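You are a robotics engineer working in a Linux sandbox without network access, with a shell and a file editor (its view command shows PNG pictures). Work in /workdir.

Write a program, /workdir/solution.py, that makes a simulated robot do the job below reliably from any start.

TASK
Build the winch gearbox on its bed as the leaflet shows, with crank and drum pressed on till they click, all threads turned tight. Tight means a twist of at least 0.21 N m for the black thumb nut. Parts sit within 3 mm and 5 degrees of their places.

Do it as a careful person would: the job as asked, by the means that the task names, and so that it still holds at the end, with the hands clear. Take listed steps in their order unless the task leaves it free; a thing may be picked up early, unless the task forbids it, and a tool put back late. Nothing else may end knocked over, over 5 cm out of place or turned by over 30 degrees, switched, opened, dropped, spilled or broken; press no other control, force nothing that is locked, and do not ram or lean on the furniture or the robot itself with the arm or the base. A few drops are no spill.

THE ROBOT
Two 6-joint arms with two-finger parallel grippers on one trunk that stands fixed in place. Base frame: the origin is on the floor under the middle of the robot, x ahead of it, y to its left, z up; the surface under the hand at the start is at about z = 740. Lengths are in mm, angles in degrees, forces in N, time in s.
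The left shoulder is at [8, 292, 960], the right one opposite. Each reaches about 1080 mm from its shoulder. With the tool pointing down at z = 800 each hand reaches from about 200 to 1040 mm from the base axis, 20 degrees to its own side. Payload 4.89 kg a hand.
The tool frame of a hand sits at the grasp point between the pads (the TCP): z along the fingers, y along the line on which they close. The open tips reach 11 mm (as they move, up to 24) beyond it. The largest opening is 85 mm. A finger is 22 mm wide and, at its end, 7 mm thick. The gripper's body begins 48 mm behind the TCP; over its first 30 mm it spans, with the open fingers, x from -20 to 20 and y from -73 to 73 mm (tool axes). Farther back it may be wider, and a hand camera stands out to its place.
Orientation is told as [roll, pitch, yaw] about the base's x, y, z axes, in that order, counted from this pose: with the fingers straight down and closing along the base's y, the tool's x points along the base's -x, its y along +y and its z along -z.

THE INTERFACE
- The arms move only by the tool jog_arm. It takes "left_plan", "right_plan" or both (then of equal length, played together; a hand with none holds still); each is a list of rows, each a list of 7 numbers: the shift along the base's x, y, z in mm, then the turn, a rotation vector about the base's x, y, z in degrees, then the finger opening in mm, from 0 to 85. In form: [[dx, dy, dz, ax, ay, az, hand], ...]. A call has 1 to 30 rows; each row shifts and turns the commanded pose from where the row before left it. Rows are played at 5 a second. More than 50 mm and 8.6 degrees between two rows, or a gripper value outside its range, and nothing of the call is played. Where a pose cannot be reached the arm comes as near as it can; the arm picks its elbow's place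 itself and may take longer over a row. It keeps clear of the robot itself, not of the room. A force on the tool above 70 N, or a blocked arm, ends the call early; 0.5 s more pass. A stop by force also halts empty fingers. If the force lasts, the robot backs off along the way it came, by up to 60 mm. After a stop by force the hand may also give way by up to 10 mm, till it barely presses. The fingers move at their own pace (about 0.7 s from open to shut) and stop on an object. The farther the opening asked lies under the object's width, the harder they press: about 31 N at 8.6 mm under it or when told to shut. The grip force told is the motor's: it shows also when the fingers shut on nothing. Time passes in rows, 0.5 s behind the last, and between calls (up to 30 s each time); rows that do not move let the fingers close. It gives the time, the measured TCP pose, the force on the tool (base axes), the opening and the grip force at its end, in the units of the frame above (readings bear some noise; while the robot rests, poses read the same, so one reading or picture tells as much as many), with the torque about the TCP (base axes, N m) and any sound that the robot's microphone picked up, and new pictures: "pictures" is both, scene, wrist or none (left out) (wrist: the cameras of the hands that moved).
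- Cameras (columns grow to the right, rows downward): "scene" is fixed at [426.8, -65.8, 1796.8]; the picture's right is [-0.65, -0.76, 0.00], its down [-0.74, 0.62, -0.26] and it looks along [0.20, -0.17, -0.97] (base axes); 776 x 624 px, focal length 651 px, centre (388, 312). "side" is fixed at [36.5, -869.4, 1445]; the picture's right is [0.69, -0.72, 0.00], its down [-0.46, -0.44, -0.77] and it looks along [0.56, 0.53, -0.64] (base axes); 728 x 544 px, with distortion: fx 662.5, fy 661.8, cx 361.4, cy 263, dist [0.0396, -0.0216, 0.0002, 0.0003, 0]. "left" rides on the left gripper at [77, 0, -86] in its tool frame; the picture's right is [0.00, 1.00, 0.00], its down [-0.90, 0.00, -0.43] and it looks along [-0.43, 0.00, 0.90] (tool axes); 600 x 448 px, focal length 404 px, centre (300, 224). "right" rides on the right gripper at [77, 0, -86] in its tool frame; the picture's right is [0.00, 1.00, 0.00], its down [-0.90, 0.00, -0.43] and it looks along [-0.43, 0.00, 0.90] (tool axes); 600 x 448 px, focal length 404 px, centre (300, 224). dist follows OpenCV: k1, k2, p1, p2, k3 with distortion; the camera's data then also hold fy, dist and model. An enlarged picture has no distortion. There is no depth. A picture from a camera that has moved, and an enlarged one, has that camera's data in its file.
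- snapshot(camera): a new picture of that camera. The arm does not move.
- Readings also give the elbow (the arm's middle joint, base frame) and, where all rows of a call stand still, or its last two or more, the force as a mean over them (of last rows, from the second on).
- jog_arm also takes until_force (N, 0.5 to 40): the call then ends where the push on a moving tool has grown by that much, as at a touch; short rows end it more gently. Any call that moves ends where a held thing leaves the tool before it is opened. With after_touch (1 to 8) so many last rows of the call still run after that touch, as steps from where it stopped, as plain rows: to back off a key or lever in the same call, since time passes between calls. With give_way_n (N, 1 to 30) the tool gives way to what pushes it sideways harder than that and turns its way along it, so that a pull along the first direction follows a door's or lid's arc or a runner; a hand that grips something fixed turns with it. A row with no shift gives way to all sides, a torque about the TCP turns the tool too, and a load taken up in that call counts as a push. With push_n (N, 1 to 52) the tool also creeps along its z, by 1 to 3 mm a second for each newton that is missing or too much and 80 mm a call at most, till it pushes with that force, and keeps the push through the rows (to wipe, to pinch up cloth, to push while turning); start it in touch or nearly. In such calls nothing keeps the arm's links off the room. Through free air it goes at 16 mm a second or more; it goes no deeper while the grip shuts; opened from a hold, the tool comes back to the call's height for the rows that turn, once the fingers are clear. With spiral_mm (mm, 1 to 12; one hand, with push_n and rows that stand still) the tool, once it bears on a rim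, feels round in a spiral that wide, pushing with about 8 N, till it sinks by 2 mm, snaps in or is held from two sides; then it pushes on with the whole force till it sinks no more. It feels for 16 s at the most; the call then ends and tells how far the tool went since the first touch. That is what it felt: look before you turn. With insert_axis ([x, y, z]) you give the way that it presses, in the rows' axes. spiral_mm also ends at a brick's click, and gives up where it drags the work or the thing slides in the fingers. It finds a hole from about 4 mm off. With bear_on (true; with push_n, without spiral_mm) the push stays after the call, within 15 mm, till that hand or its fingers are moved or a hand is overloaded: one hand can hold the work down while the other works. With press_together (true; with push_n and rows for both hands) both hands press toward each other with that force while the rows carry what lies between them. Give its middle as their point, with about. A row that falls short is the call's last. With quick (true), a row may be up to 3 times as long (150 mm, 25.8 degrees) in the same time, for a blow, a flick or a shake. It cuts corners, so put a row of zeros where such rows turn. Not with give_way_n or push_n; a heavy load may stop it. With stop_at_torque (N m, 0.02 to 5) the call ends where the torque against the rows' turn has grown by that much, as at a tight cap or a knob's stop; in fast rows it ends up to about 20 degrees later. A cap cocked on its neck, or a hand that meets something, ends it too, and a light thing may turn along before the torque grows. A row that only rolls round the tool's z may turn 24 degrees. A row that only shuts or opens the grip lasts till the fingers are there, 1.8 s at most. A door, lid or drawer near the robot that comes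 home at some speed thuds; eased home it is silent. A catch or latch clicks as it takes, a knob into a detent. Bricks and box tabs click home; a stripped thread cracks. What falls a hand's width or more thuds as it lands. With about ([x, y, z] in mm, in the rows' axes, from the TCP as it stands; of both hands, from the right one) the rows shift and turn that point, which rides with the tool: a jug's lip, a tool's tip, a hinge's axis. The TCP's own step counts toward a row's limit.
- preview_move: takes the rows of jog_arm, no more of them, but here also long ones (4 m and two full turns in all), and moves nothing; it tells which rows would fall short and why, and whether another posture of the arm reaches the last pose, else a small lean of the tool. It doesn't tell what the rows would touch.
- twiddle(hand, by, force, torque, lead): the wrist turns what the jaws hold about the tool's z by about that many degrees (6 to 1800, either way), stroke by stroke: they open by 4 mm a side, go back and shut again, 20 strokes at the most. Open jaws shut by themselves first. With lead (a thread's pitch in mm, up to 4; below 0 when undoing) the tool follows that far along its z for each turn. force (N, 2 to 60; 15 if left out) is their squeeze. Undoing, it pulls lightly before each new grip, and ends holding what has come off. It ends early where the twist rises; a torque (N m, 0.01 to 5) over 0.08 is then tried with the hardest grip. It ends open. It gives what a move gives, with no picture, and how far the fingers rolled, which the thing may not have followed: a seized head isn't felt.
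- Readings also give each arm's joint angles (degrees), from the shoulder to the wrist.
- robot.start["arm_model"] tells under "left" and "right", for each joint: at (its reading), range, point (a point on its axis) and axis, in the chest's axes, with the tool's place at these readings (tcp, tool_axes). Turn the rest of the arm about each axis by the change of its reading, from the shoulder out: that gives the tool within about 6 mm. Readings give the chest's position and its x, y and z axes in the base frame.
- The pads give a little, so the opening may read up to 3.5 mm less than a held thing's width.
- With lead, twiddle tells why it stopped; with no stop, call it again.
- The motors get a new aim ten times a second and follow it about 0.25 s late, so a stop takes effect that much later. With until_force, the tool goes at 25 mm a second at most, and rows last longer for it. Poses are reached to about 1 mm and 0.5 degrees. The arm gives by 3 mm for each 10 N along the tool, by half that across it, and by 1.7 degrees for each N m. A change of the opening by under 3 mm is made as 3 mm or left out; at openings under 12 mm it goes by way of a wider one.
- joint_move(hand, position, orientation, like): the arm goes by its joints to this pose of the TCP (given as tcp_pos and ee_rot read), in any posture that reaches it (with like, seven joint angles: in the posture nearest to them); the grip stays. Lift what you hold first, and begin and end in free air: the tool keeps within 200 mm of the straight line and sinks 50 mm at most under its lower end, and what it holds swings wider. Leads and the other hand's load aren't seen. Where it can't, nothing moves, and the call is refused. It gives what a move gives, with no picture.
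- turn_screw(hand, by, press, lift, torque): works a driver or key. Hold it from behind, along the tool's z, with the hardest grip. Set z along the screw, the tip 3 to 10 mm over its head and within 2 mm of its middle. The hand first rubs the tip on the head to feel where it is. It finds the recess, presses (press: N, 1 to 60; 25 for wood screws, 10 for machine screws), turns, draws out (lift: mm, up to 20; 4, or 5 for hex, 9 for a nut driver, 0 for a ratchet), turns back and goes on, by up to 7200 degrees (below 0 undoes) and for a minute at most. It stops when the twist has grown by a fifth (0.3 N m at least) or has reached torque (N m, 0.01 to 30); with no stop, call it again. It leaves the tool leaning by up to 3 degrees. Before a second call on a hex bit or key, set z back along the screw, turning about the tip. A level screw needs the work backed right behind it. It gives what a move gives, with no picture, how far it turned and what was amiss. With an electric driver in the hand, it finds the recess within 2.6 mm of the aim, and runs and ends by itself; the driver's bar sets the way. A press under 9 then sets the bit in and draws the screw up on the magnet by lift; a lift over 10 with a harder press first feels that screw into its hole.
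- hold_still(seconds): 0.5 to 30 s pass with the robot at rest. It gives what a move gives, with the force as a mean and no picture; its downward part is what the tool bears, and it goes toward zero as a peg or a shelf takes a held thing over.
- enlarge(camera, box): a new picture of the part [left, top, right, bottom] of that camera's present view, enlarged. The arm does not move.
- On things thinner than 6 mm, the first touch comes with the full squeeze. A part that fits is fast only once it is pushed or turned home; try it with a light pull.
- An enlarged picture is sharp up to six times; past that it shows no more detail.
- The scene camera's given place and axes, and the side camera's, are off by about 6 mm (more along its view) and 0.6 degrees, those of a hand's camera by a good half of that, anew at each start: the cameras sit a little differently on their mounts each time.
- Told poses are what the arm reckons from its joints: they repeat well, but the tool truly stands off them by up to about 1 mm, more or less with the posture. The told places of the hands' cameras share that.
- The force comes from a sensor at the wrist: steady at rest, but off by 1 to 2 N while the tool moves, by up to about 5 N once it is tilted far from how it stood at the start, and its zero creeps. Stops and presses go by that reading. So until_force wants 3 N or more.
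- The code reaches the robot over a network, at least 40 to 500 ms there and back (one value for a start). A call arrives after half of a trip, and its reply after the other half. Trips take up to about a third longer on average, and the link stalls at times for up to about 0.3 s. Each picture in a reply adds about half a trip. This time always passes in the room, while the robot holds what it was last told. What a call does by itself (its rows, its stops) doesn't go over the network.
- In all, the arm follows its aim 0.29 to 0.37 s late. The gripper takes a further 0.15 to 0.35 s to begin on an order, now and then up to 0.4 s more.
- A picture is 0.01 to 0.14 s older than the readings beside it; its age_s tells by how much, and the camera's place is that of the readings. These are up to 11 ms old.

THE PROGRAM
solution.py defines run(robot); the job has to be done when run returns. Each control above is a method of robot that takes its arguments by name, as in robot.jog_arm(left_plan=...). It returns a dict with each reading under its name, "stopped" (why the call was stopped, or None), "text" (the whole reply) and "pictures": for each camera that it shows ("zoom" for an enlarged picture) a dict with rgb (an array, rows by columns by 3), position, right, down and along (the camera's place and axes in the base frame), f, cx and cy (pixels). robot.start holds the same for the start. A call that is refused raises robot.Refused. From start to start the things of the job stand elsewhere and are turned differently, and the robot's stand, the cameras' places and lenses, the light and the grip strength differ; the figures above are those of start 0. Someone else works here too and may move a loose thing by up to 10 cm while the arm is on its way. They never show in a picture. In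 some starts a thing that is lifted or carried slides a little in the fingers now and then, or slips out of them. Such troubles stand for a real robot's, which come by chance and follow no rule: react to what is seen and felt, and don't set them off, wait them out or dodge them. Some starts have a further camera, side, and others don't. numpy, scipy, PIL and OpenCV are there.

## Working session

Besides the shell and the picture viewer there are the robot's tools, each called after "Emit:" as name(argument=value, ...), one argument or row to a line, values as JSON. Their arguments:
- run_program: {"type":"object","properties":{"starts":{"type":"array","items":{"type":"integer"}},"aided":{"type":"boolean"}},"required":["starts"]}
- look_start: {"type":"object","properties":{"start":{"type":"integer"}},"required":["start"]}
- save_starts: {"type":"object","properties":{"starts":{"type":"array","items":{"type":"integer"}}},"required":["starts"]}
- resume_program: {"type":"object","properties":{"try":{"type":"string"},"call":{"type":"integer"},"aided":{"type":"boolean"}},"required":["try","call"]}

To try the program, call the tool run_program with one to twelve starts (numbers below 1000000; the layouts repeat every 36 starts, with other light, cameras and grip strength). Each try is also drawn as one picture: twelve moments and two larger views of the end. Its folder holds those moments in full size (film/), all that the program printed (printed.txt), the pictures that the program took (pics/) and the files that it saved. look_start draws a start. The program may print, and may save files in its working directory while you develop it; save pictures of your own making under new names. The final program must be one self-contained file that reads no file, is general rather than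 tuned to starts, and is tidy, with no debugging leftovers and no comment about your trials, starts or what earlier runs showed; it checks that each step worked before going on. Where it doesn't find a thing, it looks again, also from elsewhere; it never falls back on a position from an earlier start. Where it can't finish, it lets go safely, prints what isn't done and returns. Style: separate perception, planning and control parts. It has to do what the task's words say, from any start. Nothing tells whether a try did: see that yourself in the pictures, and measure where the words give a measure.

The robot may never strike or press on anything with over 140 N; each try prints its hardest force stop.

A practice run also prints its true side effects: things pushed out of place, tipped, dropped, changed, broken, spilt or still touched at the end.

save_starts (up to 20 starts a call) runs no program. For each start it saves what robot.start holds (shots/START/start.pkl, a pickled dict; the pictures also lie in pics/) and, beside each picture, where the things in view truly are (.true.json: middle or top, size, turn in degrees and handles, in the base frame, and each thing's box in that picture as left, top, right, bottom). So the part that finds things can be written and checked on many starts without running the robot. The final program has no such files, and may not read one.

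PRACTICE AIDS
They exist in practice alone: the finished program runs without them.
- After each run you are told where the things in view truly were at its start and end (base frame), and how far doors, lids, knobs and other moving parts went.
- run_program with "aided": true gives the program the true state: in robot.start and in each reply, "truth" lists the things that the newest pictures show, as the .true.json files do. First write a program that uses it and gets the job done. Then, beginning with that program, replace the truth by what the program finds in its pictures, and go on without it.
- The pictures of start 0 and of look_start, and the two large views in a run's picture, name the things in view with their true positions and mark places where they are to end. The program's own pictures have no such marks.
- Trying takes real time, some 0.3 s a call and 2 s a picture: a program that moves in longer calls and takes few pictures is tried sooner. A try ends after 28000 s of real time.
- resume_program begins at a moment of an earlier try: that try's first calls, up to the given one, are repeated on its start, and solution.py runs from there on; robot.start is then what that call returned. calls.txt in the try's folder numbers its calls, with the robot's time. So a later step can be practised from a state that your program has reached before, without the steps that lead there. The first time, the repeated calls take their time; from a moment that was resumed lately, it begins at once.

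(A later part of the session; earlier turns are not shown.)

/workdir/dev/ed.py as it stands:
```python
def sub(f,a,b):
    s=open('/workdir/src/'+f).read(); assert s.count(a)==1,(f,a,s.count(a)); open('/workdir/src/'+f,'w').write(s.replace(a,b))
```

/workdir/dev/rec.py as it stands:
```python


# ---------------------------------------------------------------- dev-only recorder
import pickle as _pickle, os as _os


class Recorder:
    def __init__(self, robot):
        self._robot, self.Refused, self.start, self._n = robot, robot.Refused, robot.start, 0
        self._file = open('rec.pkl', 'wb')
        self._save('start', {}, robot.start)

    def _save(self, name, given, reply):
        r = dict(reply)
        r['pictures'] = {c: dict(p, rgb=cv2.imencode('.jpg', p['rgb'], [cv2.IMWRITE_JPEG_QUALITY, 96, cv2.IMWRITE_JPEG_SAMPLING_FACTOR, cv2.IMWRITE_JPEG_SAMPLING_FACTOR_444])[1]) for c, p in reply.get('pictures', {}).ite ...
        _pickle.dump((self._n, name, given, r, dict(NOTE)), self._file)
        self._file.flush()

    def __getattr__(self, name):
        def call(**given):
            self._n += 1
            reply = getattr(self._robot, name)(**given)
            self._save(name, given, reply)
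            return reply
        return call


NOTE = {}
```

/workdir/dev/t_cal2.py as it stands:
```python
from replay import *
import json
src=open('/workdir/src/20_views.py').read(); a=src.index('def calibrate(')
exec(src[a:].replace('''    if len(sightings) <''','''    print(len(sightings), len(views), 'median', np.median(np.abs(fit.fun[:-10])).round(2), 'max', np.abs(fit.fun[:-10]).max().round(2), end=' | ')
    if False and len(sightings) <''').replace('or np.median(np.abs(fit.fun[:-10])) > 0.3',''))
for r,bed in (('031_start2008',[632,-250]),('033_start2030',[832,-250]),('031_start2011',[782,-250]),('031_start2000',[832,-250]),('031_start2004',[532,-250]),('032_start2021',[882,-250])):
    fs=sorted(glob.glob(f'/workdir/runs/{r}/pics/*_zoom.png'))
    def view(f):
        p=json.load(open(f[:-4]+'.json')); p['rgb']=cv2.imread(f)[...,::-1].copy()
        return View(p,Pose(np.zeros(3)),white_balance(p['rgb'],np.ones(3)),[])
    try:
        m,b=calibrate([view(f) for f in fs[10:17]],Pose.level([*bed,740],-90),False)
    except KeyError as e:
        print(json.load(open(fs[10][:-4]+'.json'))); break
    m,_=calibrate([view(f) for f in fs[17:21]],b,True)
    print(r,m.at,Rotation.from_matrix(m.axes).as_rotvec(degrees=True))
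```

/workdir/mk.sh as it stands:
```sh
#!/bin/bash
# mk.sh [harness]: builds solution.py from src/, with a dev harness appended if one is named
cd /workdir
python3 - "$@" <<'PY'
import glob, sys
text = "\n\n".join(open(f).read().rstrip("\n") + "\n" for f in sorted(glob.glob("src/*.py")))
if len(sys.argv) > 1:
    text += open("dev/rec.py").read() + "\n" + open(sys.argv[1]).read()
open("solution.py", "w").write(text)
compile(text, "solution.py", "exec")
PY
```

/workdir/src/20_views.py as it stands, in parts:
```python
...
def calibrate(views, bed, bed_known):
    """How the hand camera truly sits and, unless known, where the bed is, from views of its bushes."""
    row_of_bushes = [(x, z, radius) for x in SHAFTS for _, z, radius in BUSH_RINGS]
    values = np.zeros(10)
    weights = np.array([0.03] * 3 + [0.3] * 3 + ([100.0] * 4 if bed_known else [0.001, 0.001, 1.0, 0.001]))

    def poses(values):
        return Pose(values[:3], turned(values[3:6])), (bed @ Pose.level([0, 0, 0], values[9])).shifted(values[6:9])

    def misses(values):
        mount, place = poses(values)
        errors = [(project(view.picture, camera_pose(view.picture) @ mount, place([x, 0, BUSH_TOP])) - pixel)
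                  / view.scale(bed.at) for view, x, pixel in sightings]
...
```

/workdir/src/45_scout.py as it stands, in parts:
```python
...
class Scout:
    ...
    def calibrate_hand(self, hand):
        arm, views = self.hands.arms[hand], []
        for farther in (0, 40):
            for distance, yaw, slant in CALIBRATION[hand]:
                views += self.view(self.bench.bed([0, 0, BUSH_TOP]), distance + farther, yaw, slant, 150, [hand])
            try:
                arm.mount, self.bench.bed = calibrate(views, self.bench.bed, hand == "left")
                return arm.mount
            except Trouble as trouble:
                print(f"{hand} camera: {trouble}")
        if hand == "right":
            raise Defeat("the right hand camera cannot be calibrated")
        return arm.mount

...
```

```bash
cd /workdir/dev; python3 - <<'E'
from ed import sub
sub('20_views.py','''    """How the hand camera truly sits and, unless known, where the bed is, from views of its bushes."""''',
'''    """How the hand camera truly sits and where the bed is, from views of its bushes.
    A bed known from the other arm may shift only as far as the two arms disagree."""''')
sub('20_views.py','''([100.0] * 4 if bed_known''','''([0.15, 0.15, 0.15, 1.0] if bed_known''')
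sub('45_scout.py','''                arm.mount, self.bench.bed = calibrate(views, self.bench.bed, hand == "left")
                return arm.mount
''','''                arm.mount, bed = calibrate(views, self.bench.bed, hand == "left")
                if hand == "right":
                    self.bench.bed = bed
                return arm.mount
''')
E
sed -i 's/m,_=calibrate/m,b2=calibrate/; s/print(r,m.at,/print(r,b2.at-b.at,m.at,/' t_cal2.py; python3 t_cal2.py
```

```text
27 7 median 0.04 max 0.29 | 16 4 median 0.03 max 0.09 | 031_start2008 [-2.45  0.   -0.6 ] [-0.31 -2.97  7.22] [ 0.03  0.14 -0.14]
27 7 median 0.04 max 0.15 | 16 4 median 0.02 max 0.07 | 033_start2030 [1.36 1.91 0.18] [ 0.61 -4.53  2.22] [-0.19 -0.22  0.79]
26 7 median 0.04 max 0.12 | 16 4 median 0.1 max 0.29 | 031_start2011 [-0.64 -1.33  0.45] [-0.02 -2.26 10.05] [ 0.46  0.01 -0.25]
27 7 median 0.07 max 0.42 | 16 4 median 0.05 max 0.17 | 031_start2000 [-0.7  -0.36  1.55] [ 1.17 -1.07 -3.09] [-0.24  0.45 -0.36]
27 7 median 0.07 max 0.2 | 16 4 median 0.04 max 0.12 | 031_start2004 [-0.41  0.82  0.05] [ 0.21 -0.33 -1.89] [-0.05  0.23 -0.29]
27 7 median 0.07 max 0.25 | 16 4 median 0.03 max 0.11 | 032_start2021 [-0.12 -1.03  0.79] [ 2.05  1.14 -5.56] [-0.11 -0.04  0.04]
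```

```bash
cd /workdir; ./mk.sh; awk 'length>120' solution.py | wc -l; grep -c "open(\|pickle\|truth\|sight_turn" solution.py; cp solution.py dev/final_b.py; diff dev/final_a.py solution.py | grep -c '^[<>]'; sed -n '/def line_up/,/def press_home/p' solution.py
```

```text
0
0
73
    def line_up(self, crank, seat):
        """Turns the crank on its shaft till it points along the bridge, as in the leaflet.
        The fingers draw its knob round as they close; they aim beyond by as much as it has lagged."""
        knob, lag = CRANK.girths[1], 0.0
        for _ in range(8):
            astray = wrapped(crank.pose.yaw - self.bench.bed.yaw)
            if abs(astray) <= IN_LINE:
                return
            swing = np.clip(astray + lag, -SWING, SWING)
            goal = crank.pose @ Pose.level([0, 0, 0], -swing)
            opening = knob.width + 2 * (RELEASE_GAP + knob.x * np.sin(np.radians(abs(swing))))
            pinch = self.stance_over(goal @ Pose.level([knob.x, 0, 0]), knob.tips, knob.width, but=crank, step=180)
            arm = self.hands.send("right", raised(pinch, 30), opening)
            if arm.feel(pinch) < 3:
                arm.grip(0)
                arm.grip(knob.width + RELEASE_GAP)
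            arm.back_off()
            self.check_seat(crank, seat)
            lag = np.clip(wrapped(crank.pose.yaw - goal.yaw), -8, 8)
        raise Trouble("it does not point along the bridge")

    def press_home(self, thing):
```

Emit:
run_program(
  starts=[2060,2061,2062,2063,2064,2065,2066,2067,2068,2069,2070,2071],
  aided=false,
)

```text
start 2060: the program ran to its end; ended at 1049 s after 289 calls; force stops 0; side effects: none; picture: runs/040_start2060/film.png
truly, at the start (base frame, mm): steel axle middle [734.0, -9.0, 775.0], turned -84.0 degrees; steel axle middle [737.0, -39.0, 775.0], turned -84.0 degrees; steel axle middle [740.0, -68.0, 775.0], turned -84.0 degrees; steel axle middle [744.0, -98.0, 775.0], turned -84.0 degrees; short spacer middle [808.0, -485.0, 745.0], turned -125.0 degrees; long spacer middle [738.0, -575.0, 750.0], turned -135.0 degrees; crank pinion middle [825.0, -65.0, 767.0], turned 138.0 degrees; double gear middle [944.0, -9.0, 749.0], turned 116.0 degrees; double gear middle [1015.0, 98.0, 749.0], turned 88.0 degrees; drum gear middle [661.0, 30.0, 757.0], turned 24.0 degrees; bearing bridge middle [974.0, -193.0, 756.0], turned -86.0 degrees; black thumb nut middle [673.0, -145.0, 747.0], turned 131.0 degrees; black thumb nut middle [681.0, -358.0, 747.0], turned -61.0 degrees; hand crank middle [736.0, -352.0, 760.0], turned 88.0 degrees; string drum middle [959.0, -448.0, 754.0], turned 31.0 degrees; axle block middle [739.0, -54.0, 751.0], turned -84.0 degrees
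truly, at the end (base frame, mm): steel axle middle [832.0, -307.0, 782.0], turned -79.0 degrees; steel axle middle [832.0, -269.0, 782.0], turned -91.0 degrees; steel axle middle [832.0, -231.0, 782.0], turned -91.0 degrees; steel axle middle [832.0, -193.0, 782.0], turned -86.0 degrees; short spacer middle [832.0, -269.0, 775.0], turned -124.0 degrees; long spacer middle [832.0, -307.0, 780.0], turned -136.0 degrees; crank pinion middle [832.0, -193.0, 797.0], turned 133.0 degrees; double gear middle [832.0, -231.0, 779.0], turned 160.0 degrees; double gear middle [832.0, -269.0, 789.0], turned 74.0 degrees; drum gear middle [832.0, -307.0, 807.0], turned 23.0 degrees; bearing bridge middle [832.0, -250.0, 805.0], turned -90.0 degrees; black thumb nut middle [832.0, -358.0, 816.0], turned 107.0 degrees; black thumb nut middle [832.0, -142.0, 816.0], turned -86.0 degrees; hand crank middle [832.0, -203.0, 831.0], turned -90.0 degrees; string drum middle [832.0, -307.0, 825.0], turned 30.0 degrees
done: axle 1
done: axle 2
done: axle 3
done: axle 4
done: short spacer
done: long spacer
done: crank pinion
done: first double gear
done: second double gear
done: drum gear
done: bridge
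done: thumb nut 1
done: thumb nut 2
done: drum
done: crank

start 2061: the program ran to its end; ended at 1012 s after 287 calls; force stops 0; side effects: none; picture: runs/040_start2061/film.png
truly, at the start (base frame, mm): steel axle middle [863.0, 16.0, 775.0], turned -104.0 degrees; steel axle middle [856.0, -13.0, 775.0], turned -104.0 degrees; steel axle middle [849.0, -42.0, 775.0], turned -104.0 degrees; steel axle middle [842.0, -71.0, 775.0], turned -104.0 degrees; short spacer middle [722.0, -313.0, 745.0], turned -74.0 degrees; long spacer middle [1005.0, -458.0, 750.0], turned -105.0 degrees; crank pinion middle [746.0, 32.0, 767.0], turned 100.0 degrees; double gear middle [729.0, 127.0, 749.0], turned 40.0 degrees; double gear middle [946.0, -127.0, 749.0], turned -156.0 degrees; drum gear middle [681.0, -98.0, 757.0], turned -107.0 degrees; bearing bridge middle [934.0, -311.0, 756.0], turned -99.0 degrees; black thumb nut middle [742.0, -365.0, 747.0], turned 60.0 degrees; black thumb nut middle [797.0, -513.0, 747.0], turned -13.0 degrees; hand crank middle [889.0, -560.0, 760.0], turned -35.0 degrees; string drum middle [731.0, -175.0, 754.0], turned -12.0 degrees
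truly, at the end (base frame, mm): steel axle middle [833.0, -307.0, 782.0], turned -101.0 degrees; steel axle middle [833.0, -269.0, 782.0], turned -101.0 degrees; steel axle middle [832.0, -231.0, 782.0], turned -103.0 degrees; steel axle middle [832.0, -193.0, 782.0], turned -104.0 degrees; short spacer middle [833.0, -269.0, 775.0], turned -66.0 degrees; long spacer middle [832.0, -307.0, 780.0], turned -91.0 degrees; crank pinion middle [832.0, -193.0, 797.0], turned 83.0 degrees; double gear middle [832.0, -230.0, 779.0], turned 39.0 degrees; double gear middle [833.0, -269.0, 789.0], turned 156.0 degrees; drum gear middle [833.0, -307.0, 807.0], turned -107.0 degrees; bearing bridge middle [833.0, -250.0, 805.0], turned -90.0 degrees; black thumb nut middle [832.0, -142.0, 816.0], turned 28.0 degrees; black thumb nut middle [832.0, -358.0, 816.0], turned -37.0 degrees; hand crank middle [833.0, -203.0, 831.0], turned -90.0 degrees; string drum middle [833.0, -307.0, 825.0], turned -13.0 degrees
done: axle 1
done: axle 2
done: axle 3
done: axle 4
done: short spacer
done: long spacer
done: crank pinion
done: first double gear
done: second double gear
done: drum gear
done: bridge
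done: thumb nut 1
done: thumb nut 2
done: drum
done: crank

start 2062: the program ran to its end; ended at 1049 s after 292 calls; force stops 0; side effects: none; picture: runs/040_start2062/film.png
truly, at the start (base frame, mm): steel axle middle [855.0, 19.0, 775.0], turned -92.0 degrees; steel axle middle [854.0, -11.0, 775.0], turned -92.0 degrees; steel axle middle [853.0, -41.0, 775.0], turned -92.0 degrees; steel axle middle [853.0, -71.0, 775.0], turned -92.0 degrees; short spacer middle [986.0, -393.0, 745.0], turned 55.0 degrees; long spacer middle [733.0, -336.0, 750.0], turned -136.0 degrees; crank pinion middle [781.0, -105.0, 767.0], turned -24.0 degrees; double gear middle [686.0, -180.0, 749.0], turned 164.0 degrees; double gear middle [1010.0, 76.0, 749.0], turned 129.0 degrees; drum gear middle [973.0, -31.0, 757.0], turned 138.0 degrees; bearing bridge middle [994.0, -222.0, 756.0], turned -77.0 degrees; black thumb nut middle [773.0, -263.0, 747.0], turned 171.0 degrees; black thumb nut middle [938.0, -560.0, 747.0], turned 164.0 degrees; hand crank middle [765.0, -544.0, 760.0], turned 120.0 degrees; string drum middle [944.0, -486.0, 754.0], turned -18.0 degrees
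truly, at the end (base frame, mm): steel axle middle [882.0, -307.0, 782.0], turned -90.0 degrees; steel axle middle [882.0, -269.0, 782.0], turned -91.0 degrees; steel axle middle [882.0, -230.0, 782.0], turned -91.0 degrees; steel axle middle [882.0, -192.0, 782.0], turned -90.0 degrees; short spacer middle [882.0, -269.0, 775.0], turned 71.0 degrees; long spacer middle [882.0, -307.0, 780.0], turned -136.0 degrees; crank pinion middle [883.0, -192.0, 797.0], turned -32.0 degrees; double gear middle [882.0, -230.0, 779.0], turned 169.0 degrees; double gear middle [882.0, -269.0, 789.0], turned 117.0 degrees; drum gear middle [882.0, -307.0, 807.0], turned 134.0 degrees; bearing bridge middle [882.0, -249.0, 805.0], turned -90.0 degrees; black thumb nut middle [882.0, -142.0, 816.0], turned 149.0 degrees; black thumb nut middle [882.0, -358.0, 816.0], turned 147.0 degrees; hand crank middle [883.0, -202.0, 831.0], turned -90.0 degrees; string drum middle [882.0, -307.0, 825.0], turned -18.0 degrees
done: axle 1
done: axle 2
done: axle 3
done: axle 4
done: short spacer
done: long spacer
done: crank pinion
done: first double gear
done: second double gear
done: drum gear
done: bridge
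done: thumb nut 1
done: thumb nut 2
done: drum
done: crank

start 2063: the program ran to its end; ended at 996 s after 310 calls; force stops 0; side effects: none; picture: runs/040_start2063/film.png
truly, at the start (base frame, mm): steel axle middle [792.0, -69.0, 775.0], turned -86.0 degrees; steel axle middle [794.0, -99.0, 775.0], turned -86.0 degrees; steel axle middle [796.0, -129.0, 775.0], turned -86.0 degrees; steel axle middle [798.0, -159.0, 775.0], turned -86.0 degrees; short spacer middle [892.0, -415.0, 745.0], turned -82.0 degrees; long spacer middle [816.0, -641.0, 750.0], turned 173.0 degrees; crank pinion middle [982.0, -125.0, 767.0], turned 122.0 degrees; double gear middle [691.0, -328.0, 749.0], turned -68.0 degrees; double gear middle [878.0, -148.0, 749.0], turned 131.0 degrees; drum gear middle [867.0, -55.0, 757.0], turned -175.0 degrees; bearing bridge middle [953.0, -301.0, 756.0], turned -90.0 degrees; black thumb nut middle [704.0, -594.0, 747.0], turned -103.0 degrees; black thumb nut middle [930.0, -507.0, 747.0], turned 160.0 degrees; hand crank middle [878.0, -589.0, 760.0], turned -133.0 degrees; string drum middle [655.0, -524.0, 754.0], turned 23.0 degrees
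truly, at the end (base frame, mm): steel axle middle [832.0, -407.0, 782.0], turned -89.0 degrees; steel axle middle [832.0, -369.0, 782.0], turned -88.0 degrees; steel axle middle [832.0, -331.0, 782.0], turned -90.0 degrees; steel axle middle [832.0, -293.0, 782.0], turned -91.0 degrees; short spacer middle [832.0, -369.0, 775.0], turned -118.0 degrees; long spacer middle [832.0, -407.0, 780.0], turned 176.0 degrees; crank pinion middle [832.0, -292.0, 797.0], turned 175.0 degrees; double gear middle [832.0, -331.0, 779.0], turned -101.0 degrees; double gear middle [832.0, -369.0, 789.0], turned 152.0 degrees; drum gear middle [832.0, -407.0, 807.0], turned -172.0 degrees; bearing bridge middle [832.0, -349.0, 805.0], turned -90.0 degrees; black thumb nut middle [832.0, -242.0, 816.0], turned -124.0 degrees; black thumb nut middle [832.0, -458.0, 816.0], turned 144.0 degrees; hand crank middle [832.0, -302.0, 831.0], turned -89.0 degrees; string drum middle [832.0, -407.0, 825.0], turned 23.0 degrees
done: axle 1
done: axle 2
done: axle 3
done: axle 4
done: short spacer
long spacer: stopped in row 14 (right hand): the held thing left the tool; the commanded pose is now the measured one
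done: long spacer
done: crank pinion
done: first double gear
done: second double gear
drum gear: stopped in row 10 (right hand): the held thing left the tool; the commanded pose is now the measured one
done: drum gear
done: bridge
done: thumb nut 1
done: thumb nut 2
done: drum
done: crank

start 2064: the program ran to its end; ended at 1011 s after 291 calls; force stops 0; side effects: none; picture: runs/040_start2064/film.png
truly, at the start (base frame, mm): steel axle middle [840.0, 77.0, 775.0], turned -97.0 degrees; steel axle middle [836.0, 47.0, 775.0], turned -97.0 degrees; steel axle middle [833.0, 17.0, 775.0], turned -97.0 degrees; steel axle middle [829.0, -13.0, 775.0], turned -97.0 degrees; short spacer middle [723.0, -461.0, 745.0], turned -110.0 degrees; long spacer middle [1038.0, -621.0, 750.0], turned 7.0 degrees; crank pinion middle [794.0, -83.0, 767.0], turned -131.0 degrees; double gear middle [909.0, -27.0, 749.0], turned 81.0 degrees; double gear middle [1042.0, -98.0, 749.0], turned -128.0 degrees; drum gear middle [675.0, -86.0, 757.0], turned -87.0 degrees; bearing bridge middle [1000.0, -298.0, 756.0], turned -94.0 degrees; black thumb nut middle [811.0, -254.0, 747.0], turned 14.0 degrees; black thumb nut middle [790.0, -352.0, 747.0], turned -165.0 degrees; hand crank middle [924.0, -554.0, 760.0], turned -81.0 degrees; string drum middle [775.0, -628.0, 754.0], turned -13.0 degrees; axle block middle [835.0, 32.0, 751.0], turned -97.0 degrees
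truly, at the end (base frame, mm): steel axle middle [882.0, -307.0, 782.0], turned -89.0 degrees; steel axle middle [882.0, -269.0, 782.0], turned -97.0 degrees; steel axle middle [882.0, -231.0, 782.0], turned -87.0 degrees; steel axle middle [882.0, -192.0, 782.0], turned -90.0 degrees; short spacer middle [882.0, -269.0, 775.0], turned -123.0 degrees; long spacer middle [882.0, -307.0, 780.0], turned 83.0 degrees; crank pinion middle [882.0, -192.0, 797.0], turned 176.0 degrees; double gear middle [882.0, -230.0, 779.0], turned 101.0 degrees; double gear middle [882.0, -268.0, 789.0], turned -128.0 degrees; drum gear middle [882.0, -307.0, 807.0], turned -87.0 degrees; bearing bridge middle [882.0, -250.0, 805.0], turned -90.0 degrees; black thumb nut middle [882.0, -358.0, 816.0], turned -1.0 degrees; black thumb nut middle [882.0, -142.0, 816.0], turned 173.0 degrees; hand crank middle [882.0, -202.0, 831.0], turned -90.0 degrees; string drum middle [882.0, -307.0, 825.0], turned -12.0 degrees
done: axle 1
done: axle 2
done: axle 3
done: axle 4
done: short spacer
done: long spacer
done: crank pinion
done: first double gear
done: second double gear
done: drum gear
done: bridge
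done: thumb nut 1
done: thumb nut 2
done: drum
done: crank

start 2065: the program ran to its end; ended at 1025 s after 320 calls; force stops 0; side effects: none; picture: runs/040_start2065/film.png
truly, at the start (base frame, mm): steel axle middle [500.0, 55.0, 775.0], turned -75.0 degrees; steel axle middle [508.0, 26.0, 775.0], turned -75.0 degrees; steel axle middle [516.0, -3.0, 775.0], turned -75.0 degrees; steel axle middle [523.0, -32.0, 775.0], turned -75.0 degrees; short spacer middle [505.0, -440.0, 745.0], turned 77.0 degrees; long spacer middle [600.0, -581.0, 750.0], turned -22.0 degrees; crank pinion middle [301.0, 4.0, 767.0], turned 13.0 degrees; double gear middle [648.0, 50.0, 749.0], turned 159.0 degrees; double gear middle [682.0, -48.0, 749.0], turned -36.0 degrees; drum gear middle [370.0, -145.0, 757.0], turned 100.0 degrees; bearing bridge middle [657.0, -254.0, 756.0], turned -91.0 degrees; black thumb nut middle [456.0, -297.0, 747.0], turned -14.0 degrees; black thumb nut middle [594.0, -290.0, 747.0], turned 36.0 degrees; hand crank middle [369.0, -252.0, 760.0], turned -17.0 degrees; string drum middle [583.0, -468.0, 754.0], turned -176.0 degrees; red thumb nut middle [617.0, 310.0, 855.0], turned -90.0 degrees
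truly, at the end (base frame, mm): steel axle middle [532.0, -307.0, 782.0], turned -75.0 degrees; steel axle middle [532.0, -269.0, 782.0], turned -78.0 degrees; steel axle middle [532.0, -231.0, 782.0], turned -74.0 degrees; steel axle middle [532.0, -193.0, 782.0], turned 34.0 degrees; short spacer middle [532.0, -269.0, 775.0], turned 79.0 degrees; long spacer middle [532.0, -307.0, 780.0], turned 24.0 degrees; crank pinion middle [532.0, -192.0, 797.0], turned -42.0 degrees; double gear middle [531.0, -269.0, 789.0], turned 157.0 degrees; double gear middle [532.0, -231.0, 779.0], turned -4.0 degrees; drum gear middle [532.0, -307.0, 807.0], turned 95.0 degrees; bearing bridge middle [532.0, -250.0, 805.0], turned -90.0 degrees; black thumb nut middle [532.0, -142.0, 816.0], turned -36.0 degrees; black thumb nut middle [532.0, -358.0, 816.0], turned 12.0 degrees; hand crank middle [532.0, -202.0, 831.0], turned -90.0 degrees; string drum middle [532.0, -307.0, 825.0], turned -176.0 degrees; red thumb nut middle [617.0, 530.0, 855.0], turned -90.0 degrees
axle 1: stopped in row 17 (right hand): the held thing left the tool; the commanded pose is now the measured one
done: axle 1
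done: axle 2
done: axle 3
done: axle 4
done: short spacer
long spacer: stopped in row 10 (right hand): the held thing left the tool; the commanded pose is now the measured one
done: long spacer
done: crank pinion
done: first double gear
done: second double gear
done: drum gear
done: bridge
done: thumb nut 1
done: thumb nut 2
done: drum
done: crank

start 2066: the program ran to its end; ended at 1202 s after 309 calls; force stops 0; side effects: none; picture: runs/040_start2066/film.png
truly, at the start (base frame, mm): steel axle middle [751.0, -48.0, 775.0], turned -115.0 degrees; steel axle middle [739.0, -75.0, 775.0], turned -115.0 degrees; steel axle middle [726.0, -103.0, 775.0], turned -115.0 degrees; steel axle middle [713.0, -130.0, 775.0], turned -115.0 degrees; short spacer middle [1012.0, -333.0, 745.0], turned -107.0 degrees; long spacer middle [1074.0, -541.0, 750.0], turned -94.0 degrees; crank pinion middle [717.0, -266.0, 767.0], turned -25.0 degrees; double gear middle [591.0, 23.0, 749.0], turned -80.0 degrees; double gear middle [989.0, -105.0, 749.0], turned -136.0 degrees; drum gear middle [1021.0, 120.0, 757.0], turned -114.0 degrees; bearing bridge middle [950.0, -301.0, 756.0], turned -83.0 degrees; black thumb nut middle [800.0, -485.0, 747.0], turned -12.0 degrees; black thumb nut middle [677.0, -454.0, 747.0], turned -36.0 degrees; hand crank middle [687.0, -532.0, 760.0], turned -24.0 degrees; string drum middle [870.0, -449.0, 754.0], turned 160.0 degrees; axle block middle [732.0, -89.0, 751.0], turned -115.0 degrees
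truly, at the end (base frame, mm): steel axle middle [832.0, -307.0, 782.0], turned -120.0 degrees; steel axle middle [832.0, -269.0, 782.0], turned -102.0 degrees; steel axle middle [832.0, -230.0, 782.0], turned -116.0 degrees; steel axle middle [832.0, -192.0, 782.0], turned -123.0 degrees; short spacer middle [832.0, -269.0, 775.0], turned -87.0 degrees; long spacer middle [832.0, -307.0, 780.0], turned -114.0 degrees; crank pinion middle [832.0, -193.0, 797.0], turned 0.0 degrees; double gear middle [832.0, -230.0, 779.0], turned -79.0 degrees; double gear middle [832.0, -268.0, 789.0], turned -77.0 degrees; drum gear middle [832.0, -307.0, 807.0], turned -130.0 degrees; bearing bridge middle [832.0, -250.0, 805.0], turned -90.0 degrees; black thumb nut middle [832.0, -358.0, 816.0], turned -35.0 degrees; black thumb nut middle [832.0, -142.0, 816.0], turned -51.0 degrees; hand crank middle [832.0, -203.0, 831.0], turned -90.0 degrees; string drum middle [832.0, -307.0, 825.0], turned 160.0 degrees
done: axle 1
done: axle 2
done: axle 3
done: axle 4
done: short spacer
done: long spacer
done: crank pinion
done: first double gear
done: second double gear
done: drum gear
bridge: it is no longer where it was seen
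done: bridge
done: thumb nut 1
done: thumb nut 2
done: drum
done: crank

start 2067: the program ran to its end; ended at 1022 s after 305 calls; force stops 0; side effects: none; picture: runs/040_start2067/film.png
truly, at the start (base frame, mm): steel axle middle [477.0, 10.0, 775.0], turned -84.0 degrees; steel axle middle [480.0, -20.0, 775.0], turned -84.0 degrees; steel axle middle [484.0, -50.0, 775.0], turned -84.0 degrees; steel axle middle [487.0, -80.0, 775.0], turned -84.0 degrees; short spacer middle [499.0, -132.0, 745.0], turned -178.0 degrees; long spacer middle [504.0, -216.0, 750.0], turned -104.0 degrees; crank pinion middle [760.0, 53.0, 767.0], turned 6.0 degrees; double gear middle [658.0, 4.0, 749.0], turned 154.0 degrees; double gear middle [764.0, -56.0, 749.0], turned -30.0 degrees; drum gear middle [691.0, 99.0, 757.0], turned -69.0 degrees; bearing bridge middle [785.0, -253.0, 756.0], turned -83.0 degrees; black thumb nut middle [621.0, -442.0, 747.0], turned -156.0 degrees; black thumb nut middle [716.0, -453.0, 747.0], turned 82.0 degrees; hand crank middle [565.0, -195.0, 760.0], turned -175.0 degrees; string drum middle [904.0, -567.0, 754.0], turned -38.0 degrees; red thumb nut middle [717.0, 310.0, 855.0], turned -90.0 degrees
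truly, at the end (base frame, mm): steel axle middle [632.0, -307.0, 782.0], turned -62.0 degrees; steel axle middle [632.0, -269.0, 782.0], turned -86.0 degrees; steel axle middle [632.0, -231.0, 782.0], turned -80.0 degrees; steel axle middle [632.0, -193.0, 782.0], turned -92.0 degrees; short spacer middle [632.0, -269.0, 775.0], turned -175.0 degrees; long spacer middle [632.0, -307.0, 780.0], turned -105.0 degrees; crank pinion middle [632.0, -193.0, 797.0], turned 33.0 degrees; double gear middle [632.0, -231.0, 779.0], turned 155.0 degrees; double gear middle [633.0, -269.0, 789.0], turned -28.0 degrees; drum gear middle [633.0, -308.0, 807.0], turned -69.0 degrees; bearing bridge middle [633.0, -250.0, 805.0], turned -90.0 degrees; black thumb nut middle [632.0, -142.0, 816.0], turned -179.0 degrees; black thumb nut middle [632.0, -358.0, 816.0], turned 59.0 degrees; hand crank middle [632.0, -203.0, 831.0], turned -90.0 degrees; string drum middle [633.0, -308.0, 825.0], turned -37.0 degrees; wheel guard middle [717.0, 420.0, 844.0], turned -90.0 degrees
done: axle 1
done: axle 2
done: axle 3
done: axle 4
done: short spacer
done: long spacer
done: crank pinion
first double gear: stopped in row 9 (right hand): the held thing left the tool; the commanded pose is now the measured one
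done: first double gear
done: second double gear
done: drum gear
done: bridge
done: thumb nut 1
done: thumb nut 2
done: drum
done: crank

start 2068: the program ran to its end; ended at 1002 s after 289 calls; force stops 0; side effects: none; picture: runs/040_start2068/film.png
truly, at the start (base frame, mm): steel axle middle [701.0, 73.0, 775.0], turned -75.0 degrees; steel axle middle [709.0, 44.0, 775.0], turned -75.0 degrees; steel axle middle [717.0, 15.0, 775.0], turned -75.0 degrees; steel axle middle [725.0, -14.0, 775.0], turned -75.0 degrees; short spacer middle [788.0, -420.0, 745.0], turned -37.0 degrees; long spacer middle [812.0, -549.0, 750.0], turned 51.0 degrees; crank pinion middle [631.0, -289.0, 767.0], turned -27.0 degrees; double gear middle [564.0, 40.0, 749.0], turned 29.0 degrees; double gear middle [824.0, -85.0, 749.0], turned 34.0 degrees; drum gear middle [800.0, 66.0, 757.0], turned -129.0 degrees; bearing bridge middle [894.0, -234.0, 756.0], turned -90.0 degrees; black thumb nut middle [739.0, -424.0, 747.0], turned 97.0 degrees; black thumb nut middle [798.0, -501.0, 747.0], turned -66.0 degrees; hand crank middle [827.0, -309.0, 760.0], turned 3.0 degrees; string drum middle [626.0, -487.0, 754.0], turned 122.0 degrees; axle block middle [713.0, 30.0, 751.0], turned -75.0 degrees
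truly, at the end (base frame, mm): steel axle middle [732.0, -307.0, 782.0], turned -54.0 degrees; steel axle middle [732.0, -269.0, 782.0], turned -77.0 degrees; steel axle middle [732.0, -231.0, 782.0], turned -66.0 degrees; steel axle middle [732.0, -193.0, 782.0], turned -75.0 degrees; short spacer middle [732.0, -269.0, 775.0], turned -45.0 degrees; long spacer middle [732.0, -307.0, 780.0], turned 49.0 degrees; crank pinion middle [732.0, -192.0, 797.0], turned 34.0 degrees; double gear middle [732.0, -231.0, 779.0], turned 6.0 degrees; double gear middle [732.0, -269.0, 789.0], turned 46.0 degrees; drum gear middle [732.0, -307.0, 807.0], turned -121.0 degrees; bearing bridge middle [732.0, -249.0, 805.0], turned -90.0 degrees; black thumb nut middle [732.0, -142.0, 816.0], turned 75.0 degrees; black thumb nut middle [732.0, -358.0, 816.0], turned -94.0 degrees; hand crank middle [732.0, -202.0, 831.0], turned -91.0 degrees; string drum middle [732.0, -307.0, 825.0], turned 122.0 degrees
done: axle 1
done: axle 2
done: axle 3
done: axle 4
done: short spacer
done: long spacer
done: crank pinion
done: first double gear
done: second double gear
done: drum gear
done: bridge
done: thumb nut 1
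done: thumb nut 2
done: drum
done: crank

start 2069: the program ran to its end; ended at 1078 s after 304 calls; force stops 0; side effects: none; picture: runs/040_start2069/film.png
truly, at the start (base frame, mm): steel axle middle [515.0, 71.0, 775.0], turned -92.0 degrees; steel axle middle [514.0, 41.0, 775.0], turned -92.0 degrees; steel axle middle [513.0, 11.0, 775.0], turned -92.0 degrees; steel axle middle [511.0, -19.0, 775.0], turned -92.0 degrees; short spacer middle [426.0, -218.0, 745.0], turned -178.0 degrees; long spacer middle [734.0, -434.0, 750.0], turned -105.0 degrees; crank pinion middle [809.0, 42.0, 767.0], turned -139.0 degrees; double gear middle [329.0, -78.0, 749.0], turned 141.0 degrees; double gear middle [715.0, -79.0, 749.0], turned -69.0 degrees; drum gear middle [642.0, 29.0, 757.0], turned -130.0 degrees; bearing bridge middle [651.0, -264.0, 756.0], turned -89.0 degrees; black thumb nut middle [665.0, -593.0, 747.0], turned -22.0 degrees; black thumb nut middle [708.0, -218.0, 747.0], turned -173.0 degrees; hand crank middle [458.0, -265.0, 760.0], turned -163.0 degrees; string drum middle [641.0, -432.0, 754.0], turned 99.0 degrees; red thumb nut middle [617.0, 310.0, 855.0], turned -90.0 degrees
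truly, at the end (base frame, mm): steel axle middle [533.0, -307.0, 782.0], turned -97.0 degrees; steel axle middle [532.0, -269.0, 782.0], turned -103.0 degrees; steel axle middle [532.0, -231.0, 782.0], turned -87.0 degrees; steel axle middle [532.0, -193.0, 782.0], turned -88.0 degrees; short spacer middle [532.0, -269.0, 775.0], turned -180.0 degrees; long spacer middle [532.0, -307.0, 780.0], turned -108.0 degrees; crank pinion middle [533.0, -193.0, 797.0], turned -170.0 degrees; double gear middle [533.0, -231.0, 779.0], turned 168.0 degrees; double gear middle [532.0, -269.0, 789.0], turned -79.0 degrees; drum gear middle [533.0, -307.0, 807.0], turned -127.0 degrees; bearing bridge middle [533.0, -250.0, 805.0], turned -90.0 degrees; black thumb nut middle [532.0, -142.0, 816.0], turned -44.0 degrees; black thumb nut middle [532.0, -358.0, 816.0], turned 165.0 degrees; hand crank middle [533.0, -203.0, 831.0], turned -90.0 degrees; string drum middle [533.0, -307.0, 825.0], turned 99.0 degrees; wheel guard middle [617.0, 420.0, 844.0], turned -90.0 degrees
done: axle 1
done: axle 2
done: axle 3
done: axle 4
done: short spacer
done: long spacer
done: crank pinion
done: first double gear
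done: second double gear
done: drum gear
done: bridge
done: thumb nut 1
done: thumb nut 2
done: drum
crank: the fingers did not close on it
done: crank

start 2070: the program ran to its end; ended at 1098 s after 297 calls; force stops 0; side effects: none; picture: runs/040_start2070/film.png
truly, at the start (base frame, mm): steel axle middle [732.0, 10.0, 775.0], turned -73.0 degrees; steel axle middle [740.0, -19.0, 775.0], turned -73.0 degrees; steel axle middle [749.0, -47.0, 775.0], turned -73.0 degrees; steel axle middle [758.0, -76.0, 775.0], turned -73.0 degrees; short spacer middle [927.0, -382.0, 745.0], turned -168.0 degrees; long spacer middle [1080.0, -569.0, 750.0], turned 104.0 degrees; crank pinion middle [875.0, -6.0, 767.0], turned -175.0 degrees; double gear middle [947.0, -43.0, 749.0], turned 11.0 degrees; double gear middle [640.0, -188.0, 749.0], turned 128.0 degrees; drum gear middle [1069.0, 93.0, 757.0], turned -35.0 degrees; bearing bridge middle [944.0, -216.0, 756.0], turned -77.0 degrees; black thumb nut middle [727.0, -414.0, 747.0], turned 171.0 degrees; black thumb nut middle [839.0, -603.0, 747.0], turned 175.0 degrees; hand crank middle [673.0, -460.0, 760.0], turned 115.0 degrees; string drum middle [708.0, -306.0, 754.0], turned -64.0 degrees; red thumb nut middle [917.0, 310.0, 855.0], turned -90.0 degrees
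truly, at the end (base frame, mm): steel axle middle [832.0, -307.0, 782.0], turned -75.0 degrees; steel axle middle [832.0, -269.0, 782.0], turned -76.0 degrees; steel axle middle [832.0, -231.0, 782.0], turned -76.0 degrees; steel axle middle [832.0, -193.0, 782.0], turned -75.0 degrees; short spacer middle [832.0, -269.0, 775.0], turned -167.0 degrees; long spacer middle [832.0, -307.0, 780.0], turned 107.0 degrees; crank pinion middle [832.0, -193.0, 798.0], turned -168.0 degrees; double gear middle [832.0, -269.0, 789.0], turned 41.0 degrees; double gear middle [831.0, -231.0, 779.0], turned 126.0 degrees; drum gear middle [832.0, -308.0, 807.0], turned -33.0 degrees; bearing bridge middle [831.0, -250.0, 805.0], turned -90.0 degrees; black thumb nut middle [832.0, -142.0, 816.0], turned 146.0 degrees; black thumb nut middle [832.0, -358.0, 816.0], turned 150.0 degrees; hand crank middle [832.0, -203.0, 831.0], turned -90.0 degrees; string drum middle [832.0, -308.0, 825.0], turned -64.0 degrees
done: axle 1
done: axle 2
done: axle 3
done: axle 4
done: short spacer
done: long spacer
done: crank pinion
done: first double gear
done: second double gear
done: drum gear
done: bridge
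done: thumb nut 1
done: thumb nut 2
done: drum
done: crank

start 2071: the program ran to its end; ended at 928 s after 277 calls; force stops 0; side effects: none; picture: runs/040_start2071/film.png
truly, at the start (base frame, mm): steel axle middle [718.0, 16.0, 775.0], turned -95.0 degrees; steel axle middle [716.0, -14.0, 775.0], turned -95.0 degrees; steel axle middle [713.0, -44.0, 775.0], turned -95.0 degrees; steel axle middle [710.0, -74.0, 775.0], turned -95.0 degrees; short spacer middle [787.0, -268.0, 745.0], turned -17.0 degrees; long spacer middle [563.0, -416.0, 750.0], turned 128.0 degrees; crank pinion middle [910.0, -139.0, 767.0], turned -70.0 degrees; double gear middle [808.0, 24.0, 749.0], turned 177.0 degrees; double gear middle [572.0, -127.0, 749.0], turned -110.0 degrees; drum gear middle [889.0, -68.0, 757.0], turned 93.0 degrees; bearing bridge middle [855.0, -373.0, 756.0], turned -90.0 degrees; black thumb nut middle [799.0, -683.0, 747.0], turned -20.0 degrees; black thumb nut middle [571.0, -314.0, 747.0], turned -130.0 degrees; hand crank middle [626.0, -353.0, 760.0], turned -79.0 degrees; string drum middle [799.0, -561.0, 754.0], turned 118.0 degrees; red thumb nut middle [817.0, 260.0, 855.0], turned -90.0 degrees
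truly, at the end (base frame, mm): steel axle middle [732.0, -357.0, 782.0], turned -104.0 degrees; steel axle middle [732.0, -319.0, 782.0], turned -81.0 degrees; steel axle middle [732.0, -281.0, 782.0], turned -91.0 degrees; steel axle middle [732.0, -243.0, 782.0], turned -86.0 degrees; short spacer middle [732.0, -319.0, 775.0], turned 26.0 degrees; long spacer middle [733.0, -357.0, 780.0], turned 130.0 degrees; crank pinion middle [732.0, -243.0, 797.0], turned 46.0 degrees; double gear middle [732.0, -319.0, 789.0], turned -160.0 degrees; double gear middle [732.0, -281.0, 779.0], turned -161.0 degrees; drum gear middle [733.0, -357.0, 807.0], turned 92.0 degrees; bearing bridge middle [733.0, -300.0, 805.0], turned -90.0 degrees; black thumb nut middle [732.0, -408.0, 816.0], turned -37.0 degrees; black thumb nut middle [732.0, -192.0, 816.0], turned -153.0 degrees; hand crank middle [732.0, -253.0, 831.0], turned -89.0 degrees; string drum middle [733.0, -357.0, 825.0], turned 118.0 degrees
done: axle 1
done: axle 2
done: axle 3
done: axle 4
done: short spacer
done: long spacer
done: crank pinion
done: first double gear
done: second double gear
done: drum gear
done: bridge
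done: thumb nut 1
done: thumb nut 2
done: drum
done: crank
```

View /workdir/runs/040_start2065/film.png

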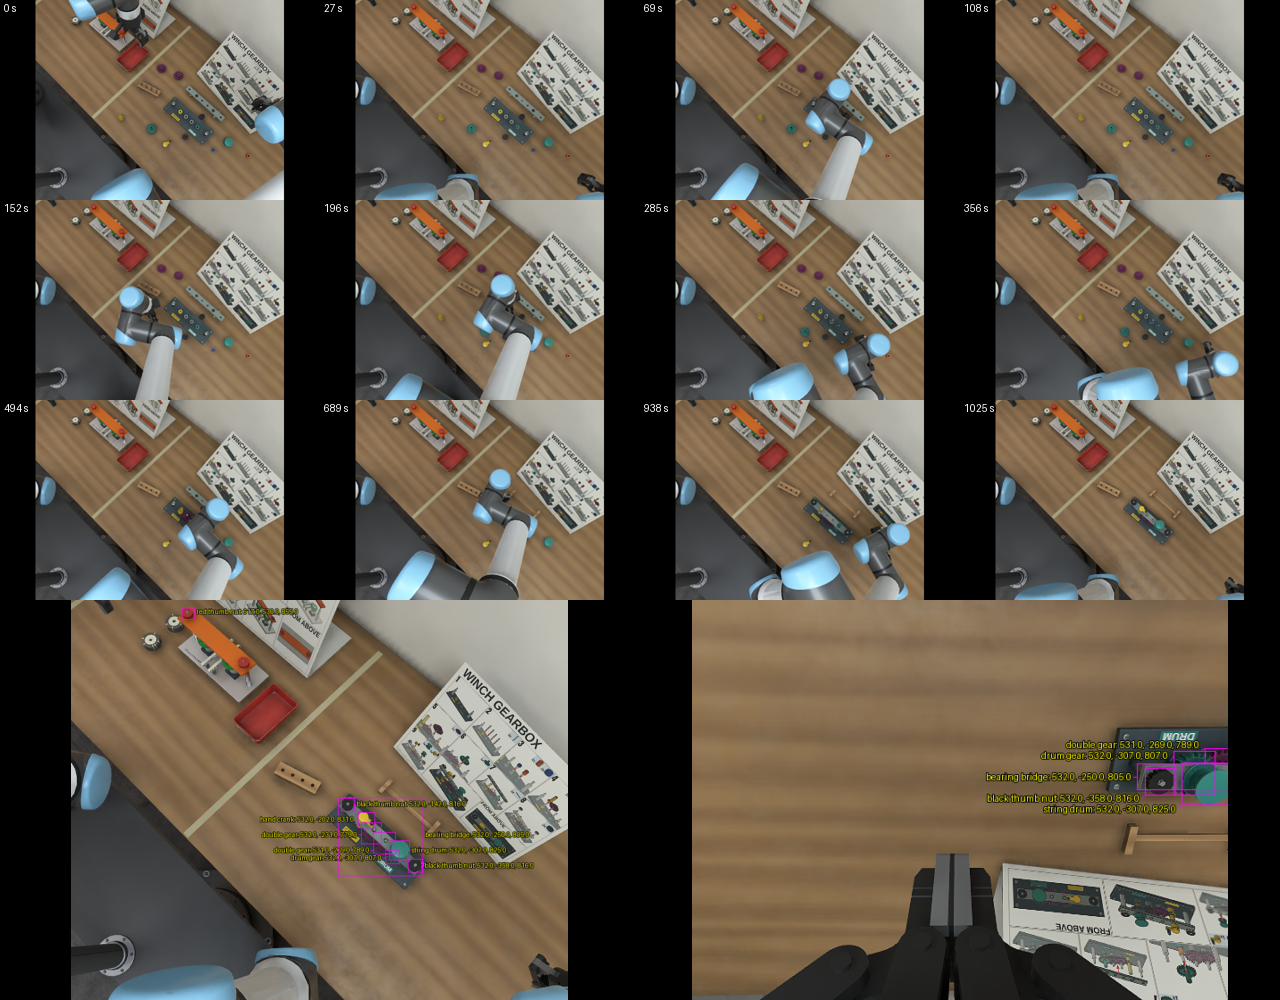

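```bash
cd /workdir; cmp solution.py runs/040_start2071/solution.py && echo same; grep -hv '^done' runs/040_start*/printed.txt | cut -c1-75; grep -n "print(" solution.py; tail -n 12 solution.py
```

```text
same
long spacer: stopped in row 14 (right hand): the held thing left the tool; 
drum gear: stopped in row 10 (right hand): the held thing left the tool; th
axle 1: stopped in row 17 (right hand): the held thing left the tool; the c
long spacer: stopped in row 10 (right hand): the held thing left the tool; 
bridge: it is no longer where it was seen
first double gear: stopped in row 9 (right hand): the held thing left the t
crank: the fingers did not close on it
1695:                print(f"{hand} camera: {trouble}")
1843:            print(f"done: {self.to_do.pop(0).title}")
1864:                print(f"{seat.title}: {trouble}")
2068:        print(f"{trouble}. Not done: {', '.join(seat.title for seat in builder.to_do)}")
2072:        print(f"the hands are not parked: {trouble}")


def run(robot):
    builder = Builder(robot)
    try:
        builder.build()
    except (Trouble, Defeat) as trouble:
        print(f"{trouble}. Not done: {', '.join(seat.title for seat in builder.to_do)}")
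    try:
        builder.hands.park()
    except Trouble as trouble:
        print(f"the hands are not parked: {trouble}")
```

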